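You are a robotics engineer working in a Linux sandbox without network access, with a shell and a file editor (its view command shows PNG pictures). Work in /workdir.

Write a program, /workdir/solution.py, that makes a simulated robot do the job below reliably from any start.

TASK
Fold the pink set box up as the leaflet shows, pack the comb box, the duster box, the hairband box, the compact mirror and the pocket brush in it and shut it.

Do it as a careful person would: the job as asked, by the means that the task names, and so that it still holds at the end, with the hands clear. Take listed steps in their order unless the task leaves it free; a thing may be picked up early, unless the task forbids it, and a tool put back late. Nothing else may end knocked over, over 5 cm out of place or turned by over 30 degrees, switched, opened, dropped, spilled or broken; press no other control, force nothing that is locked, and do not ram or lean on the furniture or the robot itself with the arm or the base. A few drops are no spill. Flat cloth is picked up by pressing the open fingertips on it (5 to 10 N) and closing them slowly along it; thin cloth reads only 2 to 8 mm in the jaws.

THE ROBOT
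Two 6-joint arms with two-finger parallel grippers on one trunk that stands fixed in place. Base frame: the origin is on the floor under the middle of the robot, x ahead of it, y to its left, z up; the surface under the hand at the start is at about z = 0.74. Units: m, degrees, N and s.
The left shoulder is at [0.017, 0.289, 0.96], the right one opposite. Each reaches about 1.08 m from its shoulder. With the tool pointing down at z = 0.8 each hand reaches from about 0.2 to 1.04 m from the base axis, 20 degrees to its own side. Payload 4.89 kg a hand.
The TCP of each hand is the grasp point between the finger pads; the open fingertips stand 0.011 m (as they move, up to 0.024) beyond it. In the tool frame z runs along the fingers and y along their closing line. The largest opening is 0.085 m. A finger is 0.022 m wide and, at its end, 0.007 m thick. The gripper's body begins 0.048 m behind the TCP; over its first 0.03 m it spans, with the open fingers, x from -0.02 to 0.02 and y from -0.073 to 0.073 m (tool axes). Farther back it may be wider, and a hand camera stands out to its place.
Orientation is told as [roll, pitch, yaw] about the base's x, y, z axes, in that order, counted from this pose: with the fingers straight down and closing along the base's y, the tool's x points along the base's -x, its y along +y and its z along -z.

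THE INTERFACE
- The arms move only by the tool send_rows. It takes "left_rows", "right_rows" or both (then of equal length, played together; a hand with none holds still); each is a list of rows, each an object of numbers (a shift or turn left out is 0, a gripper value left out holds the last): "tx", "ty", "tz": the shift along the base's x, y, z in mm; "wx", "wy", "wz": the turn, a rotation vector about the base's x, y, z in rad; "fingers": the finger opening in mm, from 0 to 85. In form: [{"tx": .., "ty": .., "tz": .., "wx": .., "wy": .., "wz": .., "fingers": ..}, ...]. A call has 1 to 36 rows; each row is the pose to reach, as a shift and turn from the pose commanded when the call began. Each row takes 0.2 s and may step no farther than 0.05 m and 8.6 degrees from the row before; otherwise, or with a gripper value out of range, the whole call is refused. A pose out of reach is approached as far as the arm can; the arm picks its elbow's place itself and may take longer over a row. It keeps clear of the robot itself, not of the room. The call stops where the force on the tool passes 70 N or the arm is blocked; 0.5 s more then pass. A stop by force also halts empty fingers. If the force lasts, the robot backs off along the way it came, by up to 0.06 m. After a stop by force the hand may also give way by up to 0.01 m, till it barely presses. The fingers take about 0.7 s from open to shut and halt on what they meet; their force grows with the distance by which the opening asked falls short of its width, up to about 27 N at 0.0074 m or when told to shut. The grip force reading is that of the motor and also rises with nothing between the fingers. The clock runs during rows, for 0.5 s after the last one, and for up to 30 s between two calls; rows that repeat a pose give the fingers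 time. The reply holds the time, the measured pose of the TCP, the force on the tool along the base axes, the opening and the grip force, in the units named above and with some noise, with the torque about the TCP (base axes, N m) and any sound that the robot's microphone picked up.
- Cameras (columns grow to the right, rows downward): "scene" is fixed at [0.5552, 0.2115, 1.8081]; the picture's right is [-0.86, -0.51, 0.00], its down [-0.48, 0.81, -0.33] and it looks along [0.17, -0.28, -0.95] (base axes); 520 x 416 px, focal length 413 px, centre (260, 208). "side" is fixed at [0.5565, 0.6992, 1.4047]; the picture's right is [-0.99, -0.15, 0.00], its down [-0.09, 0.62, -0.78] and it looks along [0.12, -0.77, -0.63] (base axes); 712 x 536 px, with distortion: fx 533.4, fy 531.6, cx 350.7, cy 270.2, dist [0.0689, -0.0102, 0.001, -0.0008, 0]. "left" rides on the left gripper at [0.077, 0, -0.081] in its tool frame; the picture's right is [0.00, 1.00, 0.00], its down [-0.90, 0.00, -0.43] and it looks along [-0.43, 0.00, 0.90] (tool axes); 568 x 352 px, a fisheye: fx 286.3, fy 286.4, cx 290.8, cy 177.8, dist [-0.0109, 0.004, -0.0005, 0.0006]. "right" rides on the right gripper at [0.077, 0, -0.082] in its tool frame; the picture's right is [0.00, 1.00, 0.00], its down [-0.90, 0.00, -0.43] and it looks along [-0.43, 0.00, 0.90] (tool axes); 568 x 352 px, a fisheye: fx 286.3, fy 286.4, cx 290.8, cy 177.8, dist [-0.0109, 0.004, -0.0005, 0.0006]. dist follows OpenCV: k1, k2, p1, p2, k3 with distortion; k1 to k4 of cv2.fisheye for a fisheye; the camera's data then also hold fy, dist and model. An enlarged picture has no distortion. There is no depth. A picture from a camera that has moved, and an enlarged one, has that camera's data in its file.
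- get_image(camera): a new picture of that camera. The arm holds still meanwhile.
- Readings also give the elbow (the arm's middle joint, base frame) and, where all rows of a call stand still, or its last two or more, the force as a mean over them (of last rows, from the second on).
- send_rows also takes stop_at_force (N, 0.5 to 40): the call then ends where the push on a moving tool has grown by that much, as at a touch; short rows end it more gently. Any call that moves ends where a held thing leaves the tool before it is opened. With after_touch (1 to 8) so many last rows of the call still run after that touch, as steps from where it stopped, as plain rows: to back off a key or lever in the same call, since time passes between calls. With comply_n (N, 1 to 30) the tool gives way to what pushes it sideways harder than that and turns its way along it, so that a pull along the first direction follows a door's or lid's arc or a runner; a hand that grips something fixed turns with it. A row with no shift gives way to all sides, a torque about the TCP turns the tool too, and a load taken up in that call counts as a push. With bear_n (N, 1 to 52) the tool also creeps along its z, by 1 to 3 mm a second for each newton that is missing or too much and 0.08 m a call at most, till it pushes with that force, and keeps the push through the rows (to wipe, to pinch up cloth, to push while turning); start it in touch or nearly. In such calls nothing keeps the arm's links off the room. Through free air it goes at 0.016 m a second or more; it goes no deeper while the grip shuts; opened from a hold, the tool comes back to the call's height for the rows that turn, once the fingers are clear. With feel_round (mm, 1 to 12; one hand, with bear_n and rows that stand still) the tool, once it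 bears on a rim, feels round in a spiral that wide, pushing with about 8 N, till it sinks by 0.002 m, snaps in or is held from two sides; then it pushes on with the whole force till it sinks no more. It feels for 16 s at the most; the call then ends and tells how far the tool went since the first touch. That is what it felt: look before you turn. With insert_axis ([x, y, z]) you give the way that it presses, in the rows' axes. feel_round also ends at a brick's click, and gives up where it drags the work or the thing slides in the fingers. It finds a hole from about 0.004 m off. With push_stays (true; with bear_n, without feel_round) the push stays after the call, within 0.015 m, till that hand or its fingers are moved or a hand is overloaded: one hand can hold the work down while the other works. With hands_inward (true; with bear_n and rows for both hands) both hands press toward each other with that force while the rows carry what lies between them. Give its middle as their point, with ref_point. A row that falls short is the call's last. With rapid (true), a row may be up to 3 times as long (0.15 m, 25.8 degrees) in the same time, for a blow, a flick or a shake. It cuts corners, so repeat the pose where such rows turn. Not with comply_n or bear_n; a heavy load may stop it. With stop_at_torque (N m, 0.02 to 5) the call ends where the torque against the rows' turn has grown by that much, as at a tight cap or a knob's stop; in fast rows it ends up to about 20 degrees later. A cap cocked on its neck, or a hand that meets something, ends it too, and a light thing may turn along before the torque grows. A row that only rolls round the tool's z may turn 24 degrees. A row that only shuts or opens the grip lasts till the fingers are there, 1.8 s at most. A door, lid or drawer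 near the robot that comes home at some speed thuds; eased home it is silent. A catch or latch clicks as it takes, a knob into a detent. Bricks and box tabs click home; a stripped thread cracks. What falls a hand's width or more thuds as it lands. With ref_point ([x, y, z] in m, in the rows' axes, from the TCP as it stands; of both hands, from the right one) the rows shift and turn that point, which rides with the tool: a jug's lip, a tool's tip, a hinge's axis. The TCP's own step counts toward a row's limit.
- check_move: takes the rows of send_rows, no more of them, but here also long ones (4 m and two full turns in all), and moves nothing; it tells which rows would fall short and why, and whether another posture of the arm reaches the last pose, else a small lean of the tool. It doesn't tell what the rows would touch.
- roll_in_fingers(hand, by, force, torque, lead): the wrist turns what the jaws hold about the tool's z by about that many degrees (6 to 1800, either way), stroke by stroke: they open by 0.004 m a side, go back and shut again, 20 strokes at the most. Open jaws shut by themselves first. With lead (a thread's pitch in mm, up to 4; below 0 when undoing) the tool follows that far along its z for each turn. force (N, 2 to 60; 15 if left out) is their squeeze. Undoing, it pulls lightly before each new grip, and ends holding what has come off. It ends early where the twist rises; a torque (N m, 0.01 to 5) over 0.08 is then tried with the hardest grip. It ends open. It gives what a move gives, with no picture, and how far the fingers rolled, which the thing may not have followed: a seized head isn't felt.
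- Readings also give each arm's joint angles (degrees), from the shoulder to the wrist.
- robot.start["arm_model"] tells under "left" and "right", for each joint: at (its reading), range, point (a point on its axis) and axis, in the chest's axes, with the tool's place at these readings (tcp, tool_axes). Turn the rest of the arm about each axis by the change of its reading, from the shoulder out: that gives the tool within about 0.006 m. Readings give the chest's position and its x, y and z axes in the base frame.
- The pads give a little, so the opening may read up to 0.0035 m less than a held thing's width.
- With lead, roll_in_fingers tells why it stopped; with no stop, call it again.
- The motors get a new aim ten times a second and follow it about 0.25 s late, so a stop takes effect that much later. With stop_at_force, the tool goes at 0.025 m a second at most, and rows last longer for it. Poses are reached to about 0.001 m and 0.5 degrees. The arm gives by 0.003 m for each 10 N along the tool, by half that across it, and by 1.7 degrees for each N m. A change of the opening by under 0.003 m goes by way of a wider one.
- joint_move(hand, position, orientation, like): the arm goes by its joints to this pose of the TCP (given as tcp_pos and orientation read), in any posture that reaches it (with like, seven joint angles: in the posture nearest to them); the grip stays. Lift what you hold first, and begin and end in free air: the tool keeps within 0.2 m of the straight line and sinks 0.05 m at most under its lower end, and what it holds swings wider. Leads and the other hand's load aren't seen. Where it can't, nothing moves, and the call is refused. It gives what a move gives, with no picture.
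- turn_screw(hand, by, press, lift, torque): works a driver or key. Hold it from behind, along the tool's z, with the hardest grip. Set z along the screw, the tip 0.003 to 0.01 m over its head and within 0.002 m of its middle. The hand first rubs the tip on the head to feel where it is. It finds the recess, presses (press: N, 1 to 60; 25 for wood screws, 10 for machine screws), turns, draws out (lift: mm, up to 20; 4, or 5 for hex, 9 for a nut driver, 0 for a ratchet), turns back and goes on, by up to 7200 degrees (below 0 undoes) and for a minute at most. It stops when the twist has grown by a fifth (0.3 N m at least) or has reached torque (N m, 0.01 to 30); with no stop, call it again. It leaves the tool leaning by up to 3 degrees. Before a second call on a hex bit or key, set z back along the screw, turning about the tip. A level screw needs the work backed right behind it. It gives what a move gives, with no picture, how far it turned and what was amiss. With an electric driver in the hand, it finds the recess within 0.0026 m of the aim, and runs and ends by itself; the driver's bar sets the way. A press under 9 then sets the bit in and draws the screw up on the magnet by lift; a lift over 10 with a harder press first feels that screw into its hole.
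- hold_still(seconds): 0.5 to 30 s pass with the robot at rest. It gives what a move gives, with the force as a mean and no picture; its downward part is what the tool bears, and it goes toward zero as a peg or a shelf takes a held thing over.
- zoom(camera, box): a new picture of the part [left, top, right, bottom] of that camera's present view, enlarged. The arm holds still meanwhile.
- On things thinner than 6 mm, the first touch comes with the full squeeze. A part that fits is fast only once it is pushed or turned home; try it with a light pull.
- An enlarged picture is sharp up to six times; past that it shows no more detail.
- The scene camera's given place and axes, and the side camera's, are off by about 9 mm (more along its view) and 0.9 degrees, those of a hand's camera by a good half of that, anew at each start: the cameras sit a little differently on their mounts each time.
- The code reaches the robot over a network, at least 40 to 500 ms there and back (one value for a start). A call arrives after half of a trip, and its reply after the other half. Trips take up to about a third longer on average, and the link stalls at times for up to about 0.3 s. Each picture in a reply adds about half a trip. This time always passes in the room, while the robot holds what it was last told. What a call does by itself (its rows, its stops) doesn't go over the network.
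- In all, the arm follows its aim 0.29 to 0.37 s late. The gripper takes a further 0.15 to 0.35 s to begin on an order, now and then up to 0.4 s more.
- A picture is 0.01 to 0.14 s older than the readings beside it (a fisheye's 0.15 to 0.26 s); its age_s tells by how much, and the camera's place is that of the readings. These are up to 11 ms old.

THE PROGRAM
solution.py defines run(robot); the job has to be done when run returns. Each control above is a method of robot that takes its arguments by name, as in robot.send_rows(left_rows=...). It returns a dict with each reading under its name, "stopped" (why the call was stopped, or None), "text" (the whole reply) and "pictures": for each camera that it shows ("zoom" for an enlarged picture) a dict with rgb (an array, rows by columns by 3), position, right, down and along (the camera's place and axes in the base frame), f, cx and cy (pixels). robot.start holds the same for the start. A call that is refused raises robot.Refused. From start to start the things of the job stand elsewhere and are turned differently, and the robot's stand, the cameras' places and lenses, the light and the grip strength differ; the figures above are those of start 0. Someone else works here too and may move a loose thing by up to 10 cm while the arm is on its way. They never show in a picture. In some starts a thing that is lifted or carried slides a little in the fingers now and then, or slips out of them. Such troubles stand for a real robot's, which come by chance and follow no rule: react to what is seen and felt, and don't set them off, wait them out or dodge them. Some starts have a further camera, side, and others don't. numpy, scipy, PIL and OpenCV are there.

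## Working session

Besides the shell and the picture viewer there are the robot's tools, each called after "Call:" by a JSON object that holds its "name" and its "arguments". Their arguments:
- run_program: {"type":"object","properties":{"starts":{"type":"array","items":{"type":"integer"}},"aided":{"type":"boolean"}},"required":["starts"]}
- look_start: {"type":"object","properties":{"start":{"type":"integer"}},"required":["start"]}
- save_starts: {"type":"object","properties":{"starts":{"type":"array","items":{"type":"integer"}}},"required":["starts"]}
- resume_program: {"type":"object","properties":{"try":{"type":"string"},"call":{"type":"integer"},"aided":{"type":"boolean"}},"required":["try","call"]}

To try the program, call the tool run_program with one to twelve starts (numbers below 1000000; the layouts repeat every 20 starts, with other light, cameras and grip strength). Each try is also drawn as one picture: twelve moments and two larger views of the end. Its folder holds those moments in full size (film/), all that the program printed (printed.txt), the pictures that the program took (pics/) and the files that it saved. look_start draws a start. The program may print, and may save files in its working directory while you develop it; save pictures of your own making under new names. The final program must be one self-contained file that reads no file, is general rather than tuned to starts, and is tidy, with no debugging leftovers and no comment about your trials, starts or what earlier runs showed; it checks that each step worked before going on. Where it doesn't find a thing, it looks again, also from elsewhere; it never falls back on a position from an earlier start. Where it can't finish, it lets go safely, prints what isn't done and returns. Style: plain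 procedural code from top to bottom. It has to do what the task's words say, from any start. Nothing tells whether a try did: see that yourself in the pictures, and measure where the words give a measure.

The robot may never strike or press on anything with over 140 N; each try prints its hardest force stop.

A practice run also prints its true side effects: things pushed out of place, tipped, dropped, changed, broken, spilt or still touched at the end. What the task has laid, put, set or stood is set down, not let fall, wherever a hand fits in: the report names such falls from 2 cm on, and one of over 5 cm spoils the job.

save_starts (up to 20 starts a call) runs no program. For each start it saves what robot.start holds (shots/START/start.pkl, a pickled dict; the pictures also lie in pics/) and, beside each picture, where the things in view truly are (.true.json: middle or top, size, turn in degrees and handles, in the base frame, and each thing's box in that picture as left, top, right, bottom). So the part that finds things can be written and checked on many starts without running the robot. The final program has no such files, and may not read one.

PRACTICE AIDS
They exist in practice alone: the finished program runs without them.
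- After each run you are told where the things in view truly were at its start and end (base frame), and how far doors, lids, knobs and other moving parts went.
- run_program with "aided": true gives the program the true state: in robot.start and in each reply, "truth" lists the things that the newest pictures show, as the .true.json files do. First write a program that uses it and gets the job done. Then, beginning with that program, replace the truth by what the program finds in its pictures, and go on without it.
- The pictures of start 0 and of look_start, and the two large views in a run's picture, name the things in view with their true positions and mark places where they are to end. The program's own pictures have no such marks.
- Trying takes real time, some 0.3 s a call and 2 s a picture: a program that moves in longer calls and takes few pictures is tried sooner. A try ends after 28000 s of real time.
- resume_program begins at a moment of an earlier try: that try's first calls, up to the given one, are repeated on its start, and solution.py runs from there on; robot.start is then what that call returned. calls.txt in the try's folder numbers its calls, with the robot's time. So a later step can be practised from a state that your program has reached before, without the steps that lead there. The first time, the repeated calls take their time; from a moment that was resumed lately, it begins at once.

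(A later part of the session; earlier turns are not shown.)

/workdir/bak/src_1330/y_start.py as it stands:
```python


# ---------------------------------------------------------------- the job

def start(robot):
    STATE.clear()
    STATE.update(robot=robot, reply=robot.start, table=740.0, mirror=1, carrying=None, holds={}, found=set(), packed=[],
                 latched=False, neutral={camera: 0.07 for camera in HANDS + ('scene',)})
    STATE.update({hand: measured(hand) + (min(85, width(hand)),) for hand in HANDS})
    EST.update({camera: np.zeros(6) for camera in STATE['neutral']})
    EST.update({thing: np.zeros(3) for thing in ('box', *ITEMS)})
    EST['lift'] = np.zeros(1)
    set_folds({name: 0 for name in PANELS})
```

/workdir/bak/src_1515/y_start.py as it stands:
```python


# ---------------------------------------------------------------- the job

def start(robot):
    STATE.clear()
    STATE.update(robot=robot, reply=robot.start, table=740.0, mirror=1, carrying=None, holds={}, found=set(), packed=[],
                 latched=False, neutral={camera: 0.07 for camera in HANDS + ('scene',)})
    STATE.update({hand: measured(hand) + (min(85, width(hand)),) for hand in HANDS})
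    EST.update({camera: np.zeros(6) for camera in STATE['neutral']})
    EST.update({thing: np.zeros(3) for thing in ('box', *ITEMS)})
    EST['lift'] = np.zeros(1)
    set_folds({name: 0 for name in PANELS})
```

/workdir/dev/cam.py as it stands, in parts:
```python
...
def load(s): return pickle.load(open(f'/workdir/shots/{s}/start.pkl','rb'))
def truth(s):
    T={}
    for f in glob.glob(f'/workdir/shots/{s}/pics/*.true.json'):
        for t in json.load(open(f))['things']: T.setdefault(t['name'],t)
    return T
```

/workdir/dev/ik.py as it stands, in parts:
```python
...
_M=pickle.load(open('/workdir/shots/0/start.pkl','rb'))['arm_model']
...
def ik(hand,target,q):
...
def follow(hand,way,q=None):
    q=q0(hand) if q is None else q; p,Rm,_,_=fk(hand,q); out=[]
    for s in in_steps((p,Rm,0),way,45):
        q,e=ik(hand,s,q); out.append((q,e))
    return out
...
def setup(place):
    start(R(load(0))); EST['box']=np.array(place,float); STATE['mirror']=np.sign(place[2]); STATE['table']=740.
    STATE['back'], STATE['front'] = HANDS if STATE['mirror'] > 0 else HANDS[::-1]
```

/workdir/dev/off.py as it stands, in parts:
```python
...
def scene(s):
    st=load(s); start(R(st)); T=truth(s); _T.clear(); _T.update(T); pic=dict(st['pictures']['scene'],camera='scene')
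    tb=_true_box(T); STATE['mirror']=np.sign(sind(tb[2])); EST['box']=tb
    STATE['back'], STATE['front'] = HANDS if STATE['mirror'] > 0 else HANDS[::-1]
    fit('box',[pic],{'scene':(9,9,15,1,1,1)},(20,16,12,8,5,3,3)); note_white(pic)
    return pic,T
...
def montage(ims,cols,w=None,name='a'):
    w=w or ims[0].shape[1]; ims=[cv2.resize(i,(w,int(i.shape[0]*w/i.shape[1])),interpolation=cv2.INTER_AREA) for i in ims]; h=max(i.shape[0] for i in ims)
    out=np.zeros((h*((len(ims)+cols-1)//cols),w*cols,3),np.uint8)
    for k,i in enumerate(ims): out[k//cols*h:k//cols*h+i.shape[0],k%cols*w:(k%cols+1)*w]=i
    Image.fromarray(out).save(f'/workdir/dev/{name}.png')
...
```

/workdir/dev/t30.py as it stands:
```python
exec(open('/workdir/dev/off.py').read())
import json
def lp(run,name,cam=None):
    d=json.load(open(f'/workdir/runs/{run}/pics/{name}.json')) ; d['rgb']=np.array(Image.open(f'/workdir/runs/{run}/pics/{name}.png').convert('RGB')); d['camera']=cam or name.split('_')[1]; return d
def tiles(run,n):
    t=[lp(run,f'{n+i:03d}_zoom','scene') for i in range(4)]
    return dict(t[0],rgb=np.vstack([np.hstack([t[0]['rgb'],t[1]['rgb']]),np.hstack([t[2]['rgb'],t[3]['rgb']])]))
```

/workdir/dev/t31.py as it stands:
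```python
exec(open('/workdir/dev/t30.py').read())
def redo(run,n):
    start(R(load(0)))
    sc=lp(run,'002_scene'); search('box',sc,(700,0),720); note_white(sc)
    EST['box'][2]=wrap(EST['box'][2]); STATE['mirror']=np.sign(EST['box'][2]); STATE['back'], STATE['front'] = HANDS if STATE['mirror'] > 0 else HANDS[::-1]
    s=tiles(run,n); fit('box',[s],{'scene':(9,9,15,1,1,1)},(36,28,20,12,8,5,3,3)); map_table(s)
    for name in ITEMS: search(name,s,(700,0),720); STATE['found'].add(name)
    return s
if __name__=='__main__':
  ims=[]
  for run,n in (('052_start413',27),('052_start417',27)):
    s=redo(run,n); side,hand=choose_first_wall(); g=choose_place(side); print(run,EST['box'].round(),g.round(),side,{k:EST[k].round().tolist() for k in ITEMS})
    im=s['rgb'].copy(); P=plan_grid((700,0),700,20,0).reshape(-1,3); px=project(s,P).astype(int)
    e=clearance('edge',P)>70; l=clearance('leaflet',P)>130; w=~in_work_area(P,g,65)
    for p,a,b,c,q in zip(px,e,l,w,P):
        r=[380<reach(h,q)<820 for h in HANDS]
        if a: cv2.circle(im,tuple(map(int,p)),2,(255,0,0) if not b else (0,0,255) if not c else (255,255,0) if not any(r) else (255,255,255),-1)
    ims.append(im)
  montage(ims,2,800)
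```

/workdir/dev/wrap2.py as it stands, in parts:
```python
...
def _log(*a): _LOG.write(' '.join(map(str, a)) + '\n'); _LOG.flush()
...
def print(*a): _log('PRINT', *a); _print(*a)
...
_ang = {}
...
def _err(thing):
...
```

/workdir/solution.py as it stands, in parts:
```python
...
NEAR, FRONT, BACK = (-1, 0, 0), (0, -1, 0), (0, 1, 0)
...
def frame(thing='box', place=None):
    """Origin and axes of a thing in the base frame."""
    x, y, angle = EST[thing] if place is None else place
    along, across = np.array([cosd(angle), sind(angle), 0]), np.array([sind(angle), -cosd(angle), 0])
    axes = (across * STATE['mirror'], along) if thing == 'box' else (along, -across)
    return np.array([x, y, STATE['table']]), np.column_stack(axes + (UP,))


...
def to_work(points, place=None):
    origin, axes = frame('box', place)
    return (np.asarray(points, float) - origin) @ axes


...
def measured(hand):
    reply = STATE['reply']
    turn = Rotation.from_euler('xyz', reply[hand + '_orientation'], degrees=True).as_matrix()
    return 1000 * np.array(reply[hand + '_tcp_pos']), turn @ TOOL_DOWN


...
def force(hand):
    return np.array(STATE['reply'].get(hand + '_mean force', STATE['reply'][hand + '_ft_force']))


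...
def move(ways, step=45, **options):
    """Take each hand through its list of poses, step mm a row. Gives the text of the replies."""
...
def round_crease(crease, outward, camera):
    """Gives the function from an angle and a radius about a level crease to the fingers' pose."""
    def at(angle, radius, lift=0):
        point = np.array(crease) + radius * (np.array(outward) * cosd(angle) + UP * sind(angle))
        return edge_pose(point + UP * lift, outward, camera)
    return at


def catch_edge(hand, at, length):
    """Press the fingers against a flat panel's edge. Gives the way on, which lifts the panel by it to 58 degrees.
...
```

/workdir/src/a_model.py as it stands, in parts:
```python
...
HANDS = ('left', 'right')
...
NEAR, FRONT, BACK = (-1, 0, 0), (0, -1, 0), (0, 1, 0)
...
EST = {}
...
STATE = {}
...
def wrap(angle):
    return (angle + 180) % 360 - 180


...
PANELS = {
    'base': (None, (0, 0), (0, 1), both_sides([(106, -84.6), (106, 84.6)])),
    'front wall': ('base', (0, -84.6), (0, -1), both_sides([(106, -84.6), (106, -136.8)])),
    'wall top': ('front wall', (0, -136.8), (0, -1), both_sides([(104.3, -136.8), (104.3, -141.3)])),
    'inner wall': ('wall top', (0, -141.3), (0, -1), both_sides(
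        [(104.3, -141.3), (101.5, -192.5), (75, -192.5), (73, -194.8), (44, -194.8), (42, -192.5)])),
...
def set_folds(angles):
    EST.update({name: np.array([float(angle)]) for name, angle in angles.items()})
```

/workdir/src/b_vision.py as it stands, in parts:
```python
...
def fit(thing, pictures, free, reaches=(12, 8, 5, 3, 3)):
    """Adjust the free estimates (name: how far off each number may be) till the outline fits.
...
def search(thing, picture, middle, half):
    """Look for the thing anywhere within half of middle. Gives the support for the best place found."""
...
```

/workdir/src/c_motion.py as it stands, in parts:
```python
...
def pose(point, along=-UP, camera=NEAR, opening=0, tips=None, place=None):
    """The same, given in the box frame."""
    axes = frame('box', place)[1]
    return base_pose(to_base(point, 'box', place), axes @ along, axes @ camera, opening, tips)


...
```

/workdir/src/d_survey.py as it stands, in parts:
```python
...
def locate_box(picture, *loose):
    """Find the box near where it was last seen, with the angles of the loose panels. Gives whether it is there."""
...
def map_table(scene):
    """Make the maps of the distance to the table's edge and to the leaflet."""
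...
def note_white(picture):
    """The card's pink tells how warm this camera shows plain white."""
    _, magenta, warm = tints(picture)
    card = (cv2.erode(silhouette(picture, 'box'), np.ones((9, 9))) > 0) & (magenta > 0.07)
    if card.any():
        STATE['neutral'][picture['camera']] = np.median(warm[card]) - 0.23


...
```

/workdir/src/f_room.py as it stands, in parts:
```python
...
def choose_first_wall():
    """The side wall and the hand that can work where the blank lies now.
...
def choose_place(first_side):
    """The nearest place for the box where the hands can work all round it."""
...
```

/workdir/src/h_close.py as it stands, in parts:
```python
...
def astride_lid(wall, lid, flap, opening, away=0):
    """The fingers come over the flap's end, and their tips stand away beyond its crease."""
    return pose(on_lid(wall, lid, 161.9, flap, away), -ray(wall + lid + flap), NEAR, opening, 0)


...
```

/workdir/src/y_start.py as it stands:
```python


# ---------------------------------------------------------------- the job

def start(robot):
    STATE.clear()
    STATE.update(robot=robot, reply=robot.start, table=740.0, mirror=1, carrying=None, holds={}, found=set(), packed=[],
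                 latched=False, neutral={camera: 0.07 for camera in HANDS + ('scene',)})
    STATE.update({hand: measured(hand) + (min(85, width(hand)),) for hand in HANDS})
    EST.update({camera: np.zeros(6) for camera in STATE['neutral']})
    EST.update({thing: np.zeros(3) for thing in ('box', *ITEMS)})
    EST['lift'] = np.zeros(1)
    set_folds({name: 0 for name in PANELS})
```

View /workdir/dev/a.png

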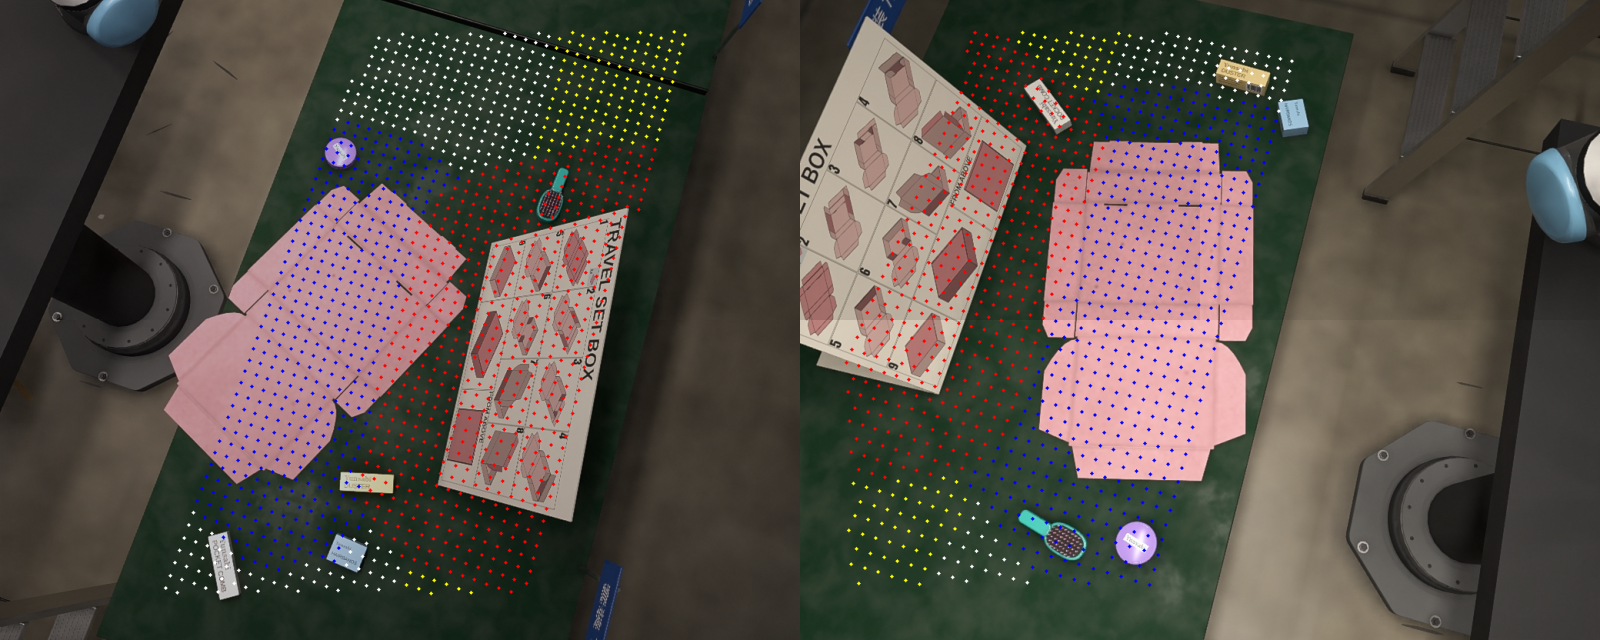

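```bash
cd /workdir; cat > dev/t32.py <<'E'
exec(open('/workdir/dev/t30.py').read())
ims=[lp('052_start403',n)['rgb'] for n in ('144_right','150_right')]+[lp('052_start410',n)['rgb'] for n in ('163_right','168_right')]+[lp('052_start402',n)['rgb'] for n in ('107_left','128_left')]
montage(ims,2,700)
E
python3 dev/t32.py; sed -n 80,125p runs/052_start402/calls.txt | tr '\n' ';'; ls runs/052_start402/ runs/052_start402/film
```

```text
80 206.1 s send_rows;81 209.3 s send_rows;82 213.7 s send_rows;83 214.1 s get_image;84 217.2 s send_rows;85 219.6 s send_rows;86 223.8 s send_rows;87 225.3 s send_rows;88 226.7 s send_rows;89 228.2 s send_rows;90 229.7 s send_rows;91 231.1 s send_rows;92 232.5 s send_rows;93 234.7 s send_rows;94 236.0 s send_rows;95 240.7 s send_rows;96 241.1 s zoom;97 241.6 s zoom;98 242.1 s zoom;99 242.6 s zoom;100 250.7 s send_rows;101 251.0 s get_image;102 256.6 s send_rows;103 259.5 s send_rows;104 261.9 s send_rows;105 266.1 s send_rows;106 267.7 s send_rows;107 269.0 s send_rows;108 270.4 s send_rows;109 271.9 s send_rows;110 273.2 s send_rows;111 274.6 s send_rows;112 277.2 s send_rows;113 278.7 s send_rows;114 283.3 s send_rows;115 283.6 s zoom;116 284.2 s zoom;117 284.6 s zoom;118 285.2 s zoom;119 293.0 s send_rows;120 293.3 s get_image;121 298.9 s send_rows;122 301.9 s send_rows;123 304.3 s send_rows;124 308.5 s send_rows;125 310.1 s send_rows;runs/052_start402/:
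calls.txt
film
film.png
pics
printed.txt
solution.py

runs/052_start402/film:
00_0s.png
01_15s.png
02_47s.png
03_66s.png
04_88s.png
05_107s.png
06_146s.png
07_181s.png
08_217s.png
09_257s.png
10_319s.png
11_369s.png
```

View /workdir/dev/a.png

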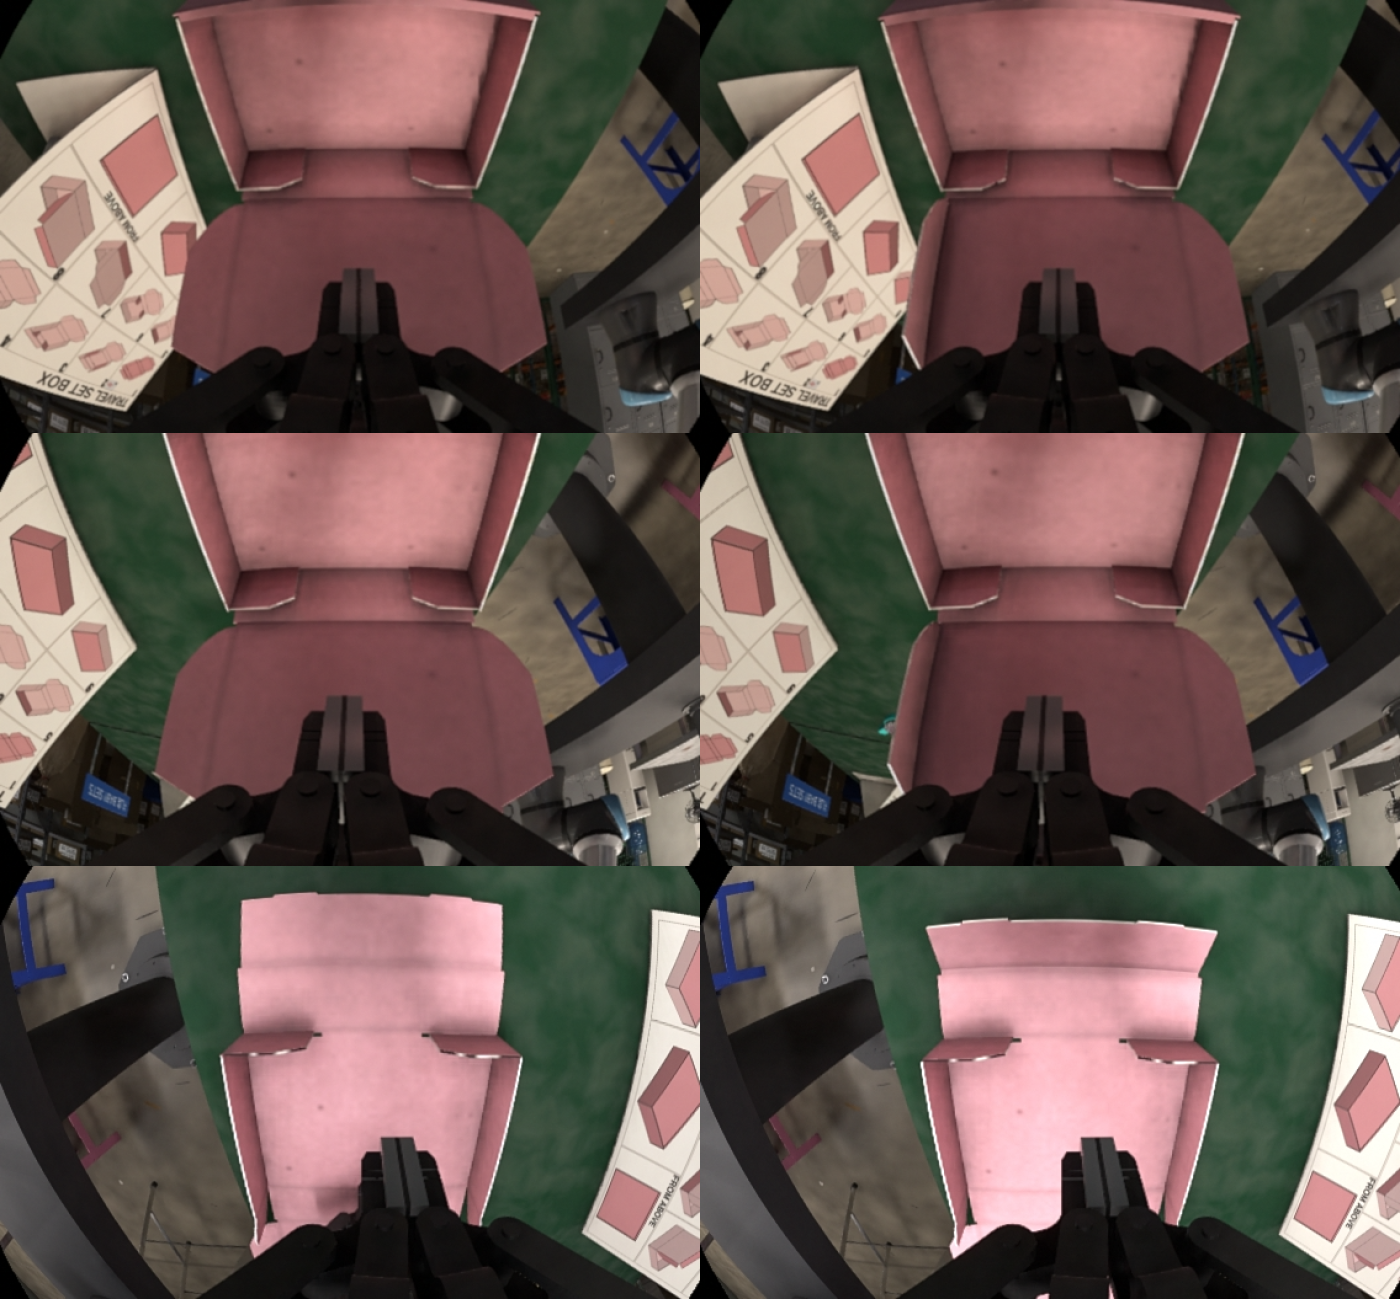

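```bash
cd /workdir; cat dev/wrap2.py dev/mkx.sh; cat src/x_tmp.py | head -30; python3 - <<'E'
exec(open('/workdir/dev/t30.py').read())
print(json.dumps(truth(2),indent=0)[:1500].replace('\n',' '))
print(list(truth(2)))
E
diff <(sed -n '/^def catch_edge/,/^def fold_wall/p;/^def fold_front_ear/,/^def latch/p' bak/solution_v1.py) <(sed -n '/^def catch_edge/,/^def fold_wall/p;/^def fold_front_ear/,/^def latch/p' solution.py)
```

```text
# ---- dev wrapper: records replies, logs against the truth; replays the first calls of an earlier try when resuming
import pickle as _pk, time as _time, traceback as _tb
_LOG = open('log.txt', 'w'); _T = {}; _N = [0]; _t0 = _time.time(); _fresh = [set()]
def _log(*a): _LOG.write(' '.join(map(str, a)) + '\n'); _LOG.flush()
_print = print
def print(*a): _log('PRINT', *a); _print(*a)
def _true_box(T):
    P = {'right side': (106.1, 0), 'left side': (-106.1, 0), 'front wall': (0, -84.6), 'back wall': (0, 84.6)}
    P2 = {'lid': (0, 136.7), 'lid flap': (0, 298.6), 'left lid wing': (-102.5, 218.1), 'right lid wing': (102.5, 218.1), 'wall top': (0, -136.8), 'inner wall': (0, -141.3)}
    T = {n[13:]: t for n, t in T.items() if n.startswith('pink set box')}
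    if '' not in T: return None
    A = [(0, 0)]; B = [T['']['centre'][:2]]
    for n, t in T.items():
        if n in P: A.append(P[n]); B.append(t['pivot'][:2])
        elif n in P2 and t['pivot'][2] < 0.7425: A.append(P2[n]); B.append(t['pivot'][:2])
    A = np.array(A, float); B = np.array(B) * 1000; a0 = np.radians(T['']['yaw']); a = A - A.mean(0); b = B - B.mean(0); w = 3600.
    yaw = np.arctan2((a[:, 0] * b[:, 1] - a[:, 1] * b[:, 0]).sum() + w * np.sin(a0), (a * b).sum() + w * np.cos(a0))
    R = np.array([[np.cos(yaw), -np.sin(yaw)], [np.sin(yaw), np.cos(yaw)]]); c = B.mean(0) - R @ A.mean(0)
    return np.array([c[0], c[1], wrap(np.degrees(yaw) + 90)])
def _short(n):
    n = n[13:]; m = STATE.get('mirror', 1)
    n = n.replace('right', 'far' if m > 0 else 'near').replace('left', 'near' if m > 0 else 'far'); w = n.split()
    return {'inner wall': 'iw', 'wall top': 'wt', 'front wall': 'fw', 'back wall': 'bw', 'lid': 'lid', 'lid flap': 'flap'}.get(n) or (w[0][0].upper() + ('s' if 'side' in n else 'w' if 'wing' in n else w[1][0] + 'e'))
_ang = {}
def _truth(r):
    if 'truth' not in r or not r['truth']: return ''
    T = {t['name']: t for t in r['truth']}; _T.clear(); _T.update(T); ch = []
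    for n, t in T.items():
        if 'now' in t:
            k = _short(n)
            if abs(t['now'] - _ang.get(k, 0)) > 1.4: _ang[k] = t['now']; ch.append(f"{k}={t['now']:.0f}")
    return ' '.join(ch)
def _err(thing):
    if thing == 'box':
        t = _true_box(_T)
        if t is None: return ''
        e = EST['box'] - t; w = frame()[1].T @ [e[0], e[1], 0]
        return f"err=({w[0]:.1f},{w[1]:.1f},{wrap(e[2]):.2f})"
    if thing not in _T: return ''
    t = _T[thing]; w = frame(thing)[1].T @ (np.append(EST[thing][:2], 0) - 1000 * np.append(t['centre'][:2], 0))
    return f"err=({w[0]:.1f},{w[1]:.1f},{wrap(2 * (EST[thing][2] - t['yaw'])) / 2 * (thing != 'compact mirror'):.1f})" + (f" TILT={t['tilt']}" if t['tilt'] > 3 else '')
class _Rec:
    def __init__(s, robot):
        s.robot = robot; s.Refused = robot.Refused; s.past = []; s.i = 0; s.start = robot.start
        if RESUME:
            with open(f'/workdir/runs/{RESUME[0]}/rec.pkl', 'rb') as f:
                s.start = _pk.load(f)
                while len(s.past) < RESUME[1]: s.past.append(_pk.load(f))
        s.f = open('rec.pkl', 'wb'); _pk.dump(dict(s.start), s.f); _truth(s.start)
    def __getattr__(s, name):
        def call(**kw):
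            if s.i < len(s.past):
                n, r = s.past[s.i]
                assert n == name, (s.i, n, name)
            else:
                try: r = dict(getattr(s.robot, name)(**kw))
                except s.Refused as e: r = str(e)
            s.i += 1; _N[0] = s.i
            if name in ('get_image', 'zoom') and not isinstance(r, str):
                r['_est'] = {k: v.copy() for k, v in EST.items()}
                r['_state'] = {k: STATE[k] for k in ('mirror', 'neutral', 'table', 'carrying')}
            _pk.dump((name, r), s.f); s.f.flush()
            if isinstance(r, str): _log(f'[{s.i}] REFUSED', r); raise s.Refused(r)
            who = [f.name for f in _tb.extract_stack()[:-1] if f.name not in ('move', 'take', 'wait', 'inner', '<listcomp>', 'feel_down')][-1]
            if name in ('get_image', 'zoom'): _log(f"[{s.i}] {who} pic {kw['camera']}", _truth(r))
            else:
                extra = [l[:90] for l in r['text'].split('\n') if not l.startswith(('stops so far', 'time_s', 'left_', 'right_', 'chest', 'truth', 'left joints', 'right joints'))]
                fs = ''
                for h in HANDS:
                    f = frame()[1].T @ np.array(r.get(h + '_mean force', r[h + '_ft_force'])); tag = 'F' if h == STATE.get('front') else 'B'
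                    if abs(f).max() > 2.5: fs += f" {tag}({f[0]:.0f},{f[1]:.0f},{f[2]:.0f})"
                    if h + '_rows' in kw and r[h + '_width'] > 0.001 and r[h + '_gripper_force'] > 5: fs += f" w={r[h + '_width'] * 1000:.1f}"
                _log(f"[{s.i}] {who} t={r['time_s']}{fs}", *extra, _truth(r))
            return r
        return call
def _hook(name, after):
    if name not in globals(): return
    f = globals()[name]
    def inner(*a, **k):
        out = f(*a, **k); after(out, *a); return out
    globals()[name] = inner
_sup = [0]
_hook('fit', lambda out, *a: _sup.__setitem__(0, out))
_hook('locate_box', lambda out, pic, *loose: _log(f"   > box {out} sup={_sup[0]:.2f} {EST['box'].round(0)} {_err('box')}", *(f"{n}={EST[n][0]:.0f}" for n in loose)))
_hook('locate_item', lambda out, thing, *a: _log(f"   > {thing} sup={float(out or 0):.2f} {EST[thing].round(0)} {_err(thing)}"))
_hook('search', lambda out, thing, *a: _log(f"   > search {thing} sup={out:.2f} {EST[thing].round(0)} {_err(thing)}"))
_hook('calibrate', lambda out, *a: _log(f"   > calibrated {_err('box')}", *(EST[c].round(1) for c in ('left', 'right', 'scene')), {k: round(float(v), 2) for k, v in STATE['neutral'].items()}))
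_hook('measure_table', lambda out, *a: _log("   > table", STATE['table'], np.round(STATE.get('touched', 0), 1)))
_hook('seen_angle', lambda out, pic, n, *a: pic['camera'] == 'scene' or _log('   > seen', f'{n}={out:.0f}'))
_hook('slide_in_fingers', lambda out, name, *a: _log("   > slide", np.round(out, 1), _err(name)))
_hook('choose_place', lambda out, *a: _log("   > place", EST['box'].round(0), '->', np.round(out)))
_hook('lid_gap', lambda out, *a: _log("   > lid gap", np.round(out, 1)))
_inner_run = run
def run(robot):
    try: _inner_run(_Rec(robot))
    except Exception: _log(_tb.format_exc()); _print('CRASH')
    _log('END real', round(_time.time() - _t0))
_hook('revise_folds', lambda out, *a: _log("   > revised", {n: round(EST[n][0]) for n in PANELS}))
#!/bin/bash
# mkx.sh try call last-step-words : dev build that stops after the named step and does not retry after the resume point
cd /workdir
sed "s/^    while steps and attempt/    steps = steps[:[s[0] for s in steps].index('$3') + 1]\n    while steps and attempt/; s/^            if tries:/            if tries and _N[0] > $2 and ${4:-True}: return False\n            if tries:/" src/z_run.py > src/x_tmp.py
dev/mk2.sh x_tmp $1 $2


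def withdraw():
    """Put down what is held, draw the fingers back the way that they point and take the hands aside."""
    if STATE['carrying']:
        put_back()
    let_go(*HANDS)
    move({hand: [shifted(STATE[hand], -70 * STATE[hand][1][:, 2])] for hand in HANDS})
    park(*HANDS)
    if EST['back wall'][0] > 35 and EST['lid'][0] < 30:
        set_folds({'back wall': 35, 'lid': 3})


def find_all_anew():
    scene = take_scene()
    if not locate_box(scene):
        look_for('box', scene)
        EST['box'][2] = wrap(EST['box'][2])
    revise_folds(scene)
    locate_box(scene)
    find_items(scene)


def attempt(words, step, *arguments):
    """Do a step. If it fails, withdraw, find everything anew and do it again. Gives whether it was done."""
    for tries in range(4):
        try:
            if tries and _N[0] > 117: return False
            if tries:
                withdraw()
{ "pink set box": { "name": "pink set box", "centre": [ 0.545, -0.058, 0.741 ], "size": [ 0.212, 0.169, 0.002 ], "yaw": 171.0, "tilt": 0, "foot_top_z": [ 0.74, 0.742 ], "box": [ 301, 247, 408, 341 ] }, "comb box": { "name": "comb box", "centre": [ 0.464, -0.305, 0.75 ], "size": [ 0.096, 0.03, 0.016 ], "yaw": 27.0, "tilt": 0, "foot_top_z": [ 0.742, 0.758 ], "box": [ 200, 281, 245, 316 ] }, "pink set box inside": { "name": "pink set box inside", "top": [ 0.544, -0.059, 0.742 ], "size": [ 0.186, 0.136 ], "yaw": 171.0 }, "duster box": { "name": "duster box", "centre": [ 0.616, -0.368, 0.755 ], "size": [ 0.084, 0.028, 0.026 ], "yaw": 150.0, "tilt": 3, "foot_top_z": [ 0.74, 0.77 ], "box": [ 193, 344, 224, 393 ] }, "hairband box": { "name": "hairband box", "centre": [ 0.711, -0.495, 0.751 ], "size": [ 0.052, 0.04, 0.022 ], "yaw": 52.0, "tilt": 0, "foot_top_z": [ 0.74, 0.762 ], "box": [ 121, 425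, 168, 462 ] }, "compact mirror": { "name": "compact mirror", "centre": [ 0.488, 0.253, 0.748 ], "size": [ 0.055, 0.055, 0.017 ], "yaw": 101.0, "tilt": 0, "foot_top_z": [ 0.74, 0.757 ], "box": [ 455, 218, 481, 238 ] }, "pocket brush": { "name": "pocket brush", "centre": [ 0.747, 0.332, 0.752 ], "size": [ 0.102, 0.04, 0.025 ], "yaw": 139.0, "tilt": 0, "foot_top_z": [ 0.74, 0.765 ], "box": [ 562, 276, 584, 320 ] }, "pink set box inner wall": { "name": "pink set box inner wall", "centre": [ 0.571, 0.107, 0.741 ], "handles": [ [ 0.573, 0.125, 0.741 ] ], "moves": "turns", "axis": [ 0.99, -0.16, 0.0
['pink set box', 'comb box', 'pink set box inside', 'duster box', 'hairband box', 'compact mirror', 'pocket brush', 'pink set box inner wall', 'pink set box wall top', 'pink set box front wall', 'pink set box right front ear', 'pink set box left front ear', 'pink set box lid flap', 'pink set box left lid wing', 'pink set box lid', 'pink set box right side']
21,28d20
< def overfold(hand, at, length, top, seconds):
<     """Fold a panel well past upright and keep it there, so that it springs back to upright."""
<     way = catch_edge(hand, at, length) + [at(72, length - 8)]
<     move({hand: way + [at(angle, length - 10) for angle in (86, 100, 115, top - 14, top - 4, top, top, top)]})
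<     wait(seconds)
<     move({hand: [at(110, length - 4), at(80, length), at(60, length + 10), at(60, length + 10, 25)]})
< 
< 
```

```bash
cd /workdir; cat > dev/t33.py <<'E'
exec(open('/workdir/dev/t31.py').read().split("if __name__")[0])
run='052_start402'
start(R(load(0)))
sc=lp(run,'002_scene'); search('box',sc,(700,0),720); note_white(sc)
EST['box'][2]=wrap(EST['box'][2]); STATE['mirror']=np.sign(EST['box'][2]); STATE['back'], STATE['front'] = HANDS if STATE['mirror'] > 0 else HANDS[::-1]
P=[lp(run,n) for n in '016_left 017_right 019_left 020_right 023_left 024_right'.split()]
print([round(1000*p['position'][2]-170-11-81,1) for p in P], [round(1000*lp(run,n)['position'][2]-170-24-81,1) for n in ('092_left','100_left','107_left')])
STATE['table']=740.
mount = (4, 4, 6, 0.4, 0.4, 0.4)
print(fit('box', P, {'box': (25, 25, 2), 'left': mount, 'right': mount}, (30, 24, 18, 12, 8, 5, 3, 3)),EST['box'],EST['left'].round(2).tolist(),EST['right'].round(2).tolist())
for p in P[-2:]: note_white(p)
set_folds({'near wall':88,'far wall':88,'near front ear':90,'far front ear':90,'near back ear':-12,'far back ear':-12})
p=lp(run,'107_left'); print(locate_box(p,'near wall','far wall','near front ear','far front ear'),{k:v.round(1).tolist() for k,v in EST.items() if k in PANELS or k=='box'},STATE['neutral'])
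E
python3 dev/t33.py
```

```text
[741.2, 740.8, 740.4, 739.7, 740.5, 741.7] [740.3, 741.8, 739.4]
0.9137813985064495 [545.1110995  -59.10854435 -98.91861053] [-13.3, -3.31, -0.65, -0.24, 0.13, -0.15] [-1.76, 0.96, 7.79, 0.19, 0.02, -0.08]
True {'box': [552.2, -58.4, -97.0], 'base': [0.0], 'front wall': [0.0], 'wall top': [0.0], 'inner wall': [0.0], 'back wall': [0.0], 'lid': [0.0], 'flap': [0.0], 'far wall': [87.7], 'far front ear': [90.0], 'far back ear': [-12.0], 'far wing': [0.0], 'near wall': [86.6], 'near front ear': [90.0], 'near back ear': [-12.0], 'near wing': [0.0]} {'left': np.float32(0.0033171326), 'right': np.float32(0.06130983), 'scene': np.float32(0.02785708)}
```

```bash
cd /workdir; cp solution.py bak/solution_v2a.py; cat > src/x_402.py <<'E'

def run(robot):
    start(robot)
    STATE.update(mirror=-1.0, front='left', back='right', table=740.3)
    EST['box'] = np.array([552.2, -58.4, -97.0])
    set_folds({'near wall':88,'far wall':88,'near front ear':90,'far front ear':90,'near back ear':-12,'far back ear':-12})
    STATE['left'] = STATE['left'][:2] + (0,)
    front = 'left'
    def peek(tag):
        STATE['robot'].get_image(camera='side' if 0 else 'scene'); _log('   ', tag, _err('box'), 'tip', to_work(measured(front)[0] + measured(front)[1][:, 2] * 24).round(1), 'F', (force(front) @ frame()[1]).round(1))
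    _ang.clear(); peek('start')
    inner = round_crease((0, -139, 0), FRONT, FRONT)
    wall = round_crease((0, -84.6, 0), FRONT, FRONT)
    way = catch_edge(front, inner, 53) + [inner(68, 47.5, -1), inner(68, 47.5, -8)]
    peek('caught')
    move({front: way[:4]}); peek('32')
    move({front: way[4:-1]}); peek('68')
    move({front: way[-1:]}); peek('68 low')
    for p in map(wall, np.linspace(35, 112, 8), (74, 70, 69, 70, 72, 75, 78, 81)):
        move({front: [p]}); peek('wall')
E
(cat src/[a-w]_*.py src/y_start.py src/x_402.py; echo "RESUME = None"; cat dev/wrap2.py) > solution.py; python3 -m py_compile solution.py
```

```text
(no output)
```

Call:
{"name": "resume_program", "arguments": {"try": "052_start402", "call": 83, "aided": true}}

```text
start 402: the program ran to its end; ended at 241 s after 26 calls; force stops 0; side effects: travel box is still touched; picture: runs/053_start402/film.png
truly, at the start (base frame, m): pink set box middle [0.545, -0.058, 0.741], turned 171.0 degrees; comb box middle [0.464, -0.305, 0.75], turned 27.0 degrees; pink set box inside top [0.544, -0.059, 0.742], turned 171.0 degrees; duster box middle [0.616, -0.368, 0.755], turned 150.0 degrees; hairband box middle [0.711, -0.495, 0.751], turned 52.0 degrees; compact mirror middle [0.488, 0.253, 0.748], turned 101.0 degrees; pocket brush middle [0.747, 0.332, 0.752], turned 139.0 degrees; pink set box inner wall middle [0.571, 0.107, 0.741], turned to 0.0 degrees (shut 90.0, open 0.0); pink set box wall top middle [0.566, 0.08, 0.741], turned to 0.0 degrees (shut 90.0, open 0.0); pink set box front wall middle [0.562, 0.052, 0.741], turned to -0.0 degrees (shut 90.0, open 0.0); pink set box right front ear middle [0.432, 0.073, 0.741], turned to -0.0 degrees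 (shut 90.0, open 0.0); pink set box left front ear middle [0.692, 0.032, 0.741], turned to 0.0 degrees (shut 90.0, open 0.0); pink set box right side middle [0.414, -0.037, 0.741], turned to -0.0 degrees (shut 90.0, open 0.0); pink set box left lid wing middle [0.632, -0.296, 0.741], turned to -0.0 degrees (shut 90.0, open 0.0); pink set box left side middle [0.675, -0.078, 0.741], turned to 0.0 degrees (shut 90.0, open 0.0); pink set box lid flap middle [0.494, -0.374, 0.741], turned to 0.0 degrees (shut 90.0, open 0.0)
truly, at the end (base frame, m): pink set box middle [0.552, -0.057, 0.741], turned 173.0 degrees; comb box middle [0.475, -0.486, 0.748], turned 27.0 degrees; pink set box inside top [0.552, -0.058, 0.742], turned 173.0 degrees; duster box middle [0.736, -0.369, 0.753], turned 151.0 degrees; hairband box middle [0.711, -0.495, 0.751], turned 52.0 degrees; compact mirror middle [0.488, 0.253, 0.748], turned 101.0 degrees; pocket brush middle [0.747, 0.332, 0.752], turned 139.0 degrees; pink set box back wall middle [0.538, -0.167, 0.741], turned to 0.5 degrees (shut 90.0, open 0.0); pink set box front wall middle [0.566, 0.053, 0.743], turned to 4.8 degrees (shut 90.0, open 0.0); pink set box right front ear middle [0.485, 0.035, 0.768], turned to 88.5 degrees (shut 90.0, open 0.0); pink set box left front ear middle [0.639, 0.015, 0.767], turned to 90.5 degrees (shut 90.0, open 0.0); pink set box left back ear middle [0.65, -0.18, 0.766], turned to -11.8 degrees (shut 90.0, open 0.0); pink set box inner wall middle [0.572, 0.099, 0.766], turned to 48.2 degrees (shut 90.0, open 0.0); pink set box right back ear middle [0.427, -0.152, 0.766], turned to -10.9 degrees (shut 90.0, open 0.0); pink set box wall top middle [0.569, 0.081, 0.746], turned to -0.6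 degrees (shut 90.0, open 0.0); pink set box left side middle [0.658, -0.07, 0.767], turned to 88.6 degrees (shut 90.0, open 0.0)
truly, parts that move: pink set box inner wall turns from 90 (shut) to 0 (open) degrees: 0 at the start, 0 to 90.1 on the way, 48.2 at the end; pink set box wall top turns from 90 (shut) to 0 (open) degrees: 0 at the start, -0.6 to 13.6 on the way, -0.6 at the end; pink set box front wall turns from 90 (shut) to 0 (open) degrees: -0 at the start, -0.2 to 22.2 on the way, 4.8 at the end; pink set box right front ear turns from 90 (shut) to 0 (open) degrees: -0 at the start, -26.6 to 155.8 on the way, 88.5 at the end; pink set box left front ear turns from 90 (shut) to 0 (open) degrees: 0 at the start, -27.7 to 158.9 on the way, 90.5 at the end; pink set box right side turns from 90 (shut) to 0 (open) degrees: -0 at the start, -0 to 148.6 on the way, 87.8 at the end; pink set box left lid wing turns from 90 (shut) to 0 (open) degrees: -0 at the start, -0 to -0 on the way, 0 at the end; pink set box left side turns from 90 (shut) to 0 (open) degrees: 0 at the start, 0 to 150 on the way, 88.6 at the end
```

```bash
cd /workdir; cp bak/solution_v1.py solution.py; cat runs/053*/log.txt
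```

```text
[1] peek pic scene Fbe=-12 Nbe=-11 Fs=89 Ns=88 Ffe=91 Nfe=89
    start err=(0.7,1.4,0.00) tip [  1.6 -87.7 168.8] F [ 0.1  0.5 -0.4]
[2] catch_edge t=217.7 F(-2,1,8) B(-1,1,22) 
[3] catch_edge t=220.1 F(-2,-10,8) B(-1,2,22) 
[4] peek pic scene 
    caught err=(0.7,1.5,0.01) tip [  -1.5 -204.4   -0.3] F [-2.1 -9.8  7.7]
[5] run t=222.3 F(-3,-14,4) B(-0,4,22) iw=15 wt=14
[6] peek pic scene 
    32 err=(0.5,1.2,0.10) tip [  -0.7 -198.    24.5] F [ -2.8 -14.2   4.4]
[7] run t=224.4 F(1,-4,9) B(-1,3,22) iw=60 wt=10
[8] peek pic scene 
    68 err=(0.6,1.1,0.30) tip [  -0.5 -171.1   46.5] F [ 0.8 -4.3  8.6]
[9] run t=226.1 B(-2,4,22) fw=2
[10] peek pic scene 
    68 low err=(0.4,1.3,0.44) tip [  -2.  -169.3   36.6] F [-1.  -2.4  0.9]
[11] run t=228.0 B(-1,4,22) iw=66 fw=7
[12] peek pic scene 
    wall err=(0.2,1.4,0.09) tip [  -2.3 -158.7   43.3] F [ 0.8 -1.   1.6]
[13] run t=229.6 F(0,-3,1) B(-1,3,22) iw=75 wt=12 fw=13
[14] peek pic scene 
    wall err=(0.2,1.4,0.09) tip [  -1.8 -146.9   49.1] F [ 0.4 -2.7  0.7]
[15] run t=231.4 F(1,-3,1) B(-2,3,22) iw=86 bw=3
[16] peek pic scene 
    wall err=(0.1,1.0,0.23) tip [  -0.9 -137.3   58.3] F [ 0.9 -2.6  0.9]
[17] run t=233.2 B(-1,4,22) iw=90 fw=22
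[18] peek pic scene 
    wall err=(0.1,1.0,0.23) tip [  -1.3 -125.5   65.8] F [-0.1 -1.8  0.7]
[19] run t=235.0 B(-1,3,22) bw=0 iw=48 fw=5 wt=-1
[20] peek pic scene 
    wall err=(0.2,1.4,0.09) tip [  -0.3 -112.8   71.7] F [-0.6 -0.1  0. ]
[21] run t=236.7 B(-1,4,22) 
[22] peek pic scene 
    wall err=(0.2,1.4,0.09) tip [ -0.8 -99.3  75.6] F [-0.3 -0.7 -0.6]
[23] run t=238.4 B(-1,3,22) 
[24] peek pic scene 
    wall err=(0.2,1.4,0.09) tip [ -0.8 -82.5  76.9] F [-0.5  0.4  0.1]
[25] run t=240.2 B(-1,2,22) 
[26] peek pic scene 
    wall err=(0.2,1.4,0.09) tip [ -0.7 -66.8  75.8] F [ 0.4 -0.1 -0.5]
END real 461
```

```bash
cd /workdir; cat > dev/t34.py <<'E'
exec(open('/workdir/dev/ik.py').read())
import os
def tight(out):
    Q=np.array([q for q,e in out]); rng=np.array(_M['left']['range'])[J]
    m=np.minimum(Q-rng[:,0],rng[:,1]-Q).min(0)
    return f"e{max(e for q,e in out):2.0f} m{m.min():2.0f}@{m.argmin()+1} j5>{np.abs(Q[:,4]).min():2.0f}"
print(np.array(_M['left']['range'])[J].tolist())
if not os.path.exists('/workdir/dev/goals.npy'):
    G=[]
    for sd in range(20):
        pic,T=scene(sd); map_table(pic); side,hand=choose_first_wall(); G.append(choose_place(side))
    np.save('/workdir/dev/goals.npy',G)
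G=np.load('/workdir/dev/goals.npy')
for sd,g in enumerate(G):
    setup(g); back=STATE['back']; line=f"{sd:2} {g.round(0)}"
    q=follow(back,[pose((0,120,170),camera=BACK),astride_lid(6,0,77,60,78),astride_lid(6,0,77,0,16)])[-1][0]
    for goal in ((88,0,36),(80,0,36),(65,14,42),(60,14,42),(80,0,30),(75,0,30)):
        line+=' | '+tight(follow(back,[astride_lid(*a,0,16) for a in np.linspace((6,0,77),goal,8)],q))
    print(line)
E
python3 dev/t34.py; grep -h -A12 "lift_lid" runs/050_start58/log.txt | head -30; grep -h -A1 "lift_lid" runs/051_start58/log.txt | head -30
```

```text
[[-170.0, 170.0], [-95.0, 112.0], [2.0, 164.0], [-66.0, 273.0], [-170.0, 170.0], [-175.0, 175.0]]
 0 [690.   1. -90.] | e 0 m50@3 j5>83 | e 0 m56@5 j5>83 | e 0 m52@5 j5>83 | e 0 m56@5 j5>83 | e 0 m61@5 j5>83 | e 0 m64@3 j5>83
 1 [552. -14. -93.] | e 0 m38@3 j5>83 | e 0 m38@3 j5>83 | e 0 m38@3 j5>83 | e 0 m38@3 j5>83 | e 0 m38@3 j5>83 | e 0 m38@3 j5>83
 2 [545. -58. -99.] | e 0 m30@3 j5>83 | e 0 m30@3 j5>83 | e 0 m30@3 j5>83 | e 0 m30@3 j5>83 | e 0 m30@3 j5>83 | e 0 m30@3 j5>83
 3 [649. -48.  90.] | e 0 m49@3 j5>83 | e 0 m57@5 j5>83 | e 0 m53@5 j5>83 | e 0 m57@5 j5>83 | e 0 m59@3 j5>83 | e 0 m59@3 j5>83
 4 [ 611. -190.  100.] | e75 m 0@3 j5>84 | e 0 m37@3 j5>84 | e 0 m35@3 j5>84 | e 0 m48@3 j5>84 | e 0 m46@3 j5>84 | e 0 m52@3 j5>84
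 5 [ 642. -165.  105.] | e118 m 0@3 j5>84 | e 0 m35@3 j5>84 | e 0 m33@3 j5>84 | e 0 m47@3 j5>84 | e 0 m45@3 j5>84 | e 0 m51@3 j5>84
 6 [ 652.   89. -105.] | e 0 m31@3 j5>83 | e 0 m47@3 j5>83 | e 0 m47@3 j5>83 | e 0 m47@3 j5>83 | e 0 m47@3 j5>83 | e 0 m47@3 j5>83
 7 [604. -37. -75.] | e 0 m47@5 j5>83 | e 0 m54@5 j5>83 | e 0 m49@5 j5>83 | e 0 m54@5 j5>83 | e 0 m60@5 j5>83 | e 0 m64@3 j5>83
 8 [ 571.  -67. -105.] | e 0 m29@3 j5>83 | e 0 m29@3 j5>83 | e 0 m29@3 j5>83 | e 0 m29@3 j5>83 | e 0 m29@3 j5>83 | e 0 m29@3 j5>83
 9 [ 687.  109. -103.] | e26 m 0@3 j5>83 | e 0 m38@3 j5>83 | e 0 m37@3 j5>83 | e 0 m49@3 j5>83 | e 0 m46@3 j5>83 | e 0 m56@3 j5>83
10 [ 660. -143.  104.] | e78 m 0@3 j5>84 | e 0 m37@3 j5>84 | e 0 m35@3 j5>84 | e 0 m48@3 j5>84 | e 0 m46@3 j5>84 | e 0 m53@3 j5>84
11 [ 664.  139. -105.] | e87 m 0@3 j5>84 | e 0 m36@3 j5>84 | e 0 m35@3 j5>84 | e 0 m48@3 j5>84 | e 0 m45@3 j5>84 | e 0 m53@3 j5>84
12 [687.  72. -99.] | e 0 m27@3 j5>83 | e 0 m47@3 j5>83 | e 0 m46@3 j5>83 | e 0 m56@3 j5>83 | e 0 m53@3 j5>83 | e 0 m57@3 j5>83
13 [640.  46. -87.] | e 0 m51@5 j5>83 | e 0 m57@5 j5>83 | e 0 m52@5 j5>83 | e 0 m56@5 j5>83 | e 0 m60@3 j5>83 | e 0 m60@3 j5>83
14 [651. -34. -96.] | e 0 m51@3 j5>83 | e 0 m51@3 j5>83 | e 0 m51@3 j5>83 | e 0 m51@3 j5>83 | e 0 m51@3 j5>83 | e 0 m51@3 j5>83
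15 [ 581.   11. -105.] | e 0 m33@3 j5>83 | e 0 m33@3 j5>83 | e 0 m33@3 j5>83 | e 0 m33@3 j5>83 | e 0 m33@3 j5>83 | e 0 m33@3 j5>83
16 [599. -70. -85.] | e 0 m49@5 j5>83 | e 0 m52@3 j5>83 | e 0 m50@5 j5>83 | e 0 m52@3 j5>83 | e 0 m52@3 j5>83 | e 0 m52@3 j5>83
17 [ 663. -140.  104.] | e76 m 0@3 j5>84 | e 0 m37@3 j5>84 | e 0 m35@3 j5>84 | e 0 m48@3 j5>84 | e 0 m45@3 j5>84 | e 0 m53@3 j5>84
18 [663. -33. -93.] | e 0 m51@5 j5>83 | e 0 m56@3 j5>83 | e 0 m52@5 j5>83 | e 0 m56@3 j5>83 | e 0 m56@3 j5>83 | e 0 m56@3 j5>83
19 [ 527.  -62. -102.] | e 0 m25@3 j5>83 | e 0 m25@3 j5>83 | e 0 m25@3 j5>83 | e 0 m25@3 j5>83 | e 0 m25@3 j5>83 | e 0 m25@3 j5>83
[240] lift_lid t=536.4 
[241] pinch t=538.5 w=2.3 flap=79
[242] turn_held t=541.3 F(-3,-3,-1) B(2,1,3) w=2.3 flap=43 lid=28
[243] lift_lid t=545.8 F(-3,-2,0) B(2,1,3) iw=94 lid=31
[244] turn_held t=548.6 w=2.3 flap=56 lid=21
[245] release t=550.1 lid=14
[246] release t=551.3 lid=11
[247] picture_from t=553.6 
[248] picture_from pic right 
   > seen back wall=10
   > box True sup=0.88 [671. -30. -92.] err=(1.0,-0.5,-0.22) back wall=5 back wall=5 lid=10 flap=55
PRINT Trying to lift the lid: the back wall stands at only 5 degrees
[249] let_go t=555.4 
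[250] withdraw t=556.5 
[251] park t=560.9 
[252] take_scene pic scene 
--
[261] lift_lid t=577.5 
[262] pinch t=579.7 w=2.1 flap=72 lid=13
[263] turn_held t=582.8 F(3,1,1) B(-4,1,0) w=2.1 flap=40 lid=23
[264] lift_lid t=587.4 F(3,1,1) B(-3,1,1) 
[265] turn_held t=590.1 F(0,-3,0) w=2.1 flap=53 lid=21
[266] release t=591.7 lid=14
[267] release t=592.8 bw=4 lid=10
[268] picture_from t=595.2 
[269] picture_from pic right 
   > seen back wall=10
   > box True sup=0.92 [672. -29. -92.] err=(1.6,-0.4,-0.12) back wall=5 back wall=5 lid=9 flap=52
PRINT Trying to lift the lid: the back wall stands at only 5 degrees
[270] let_go t=596.9 
[167] lift_lid t=394.4 
[168] pinch t=396.4 w=2.0 flap=79
--
[170] lift_lid t=406.9 F(3,-0,0) B(-3,1,3) 
[171] turn_held t=409.6 F(-2,-3,0) w=2.0 flap=60 lid=21
```

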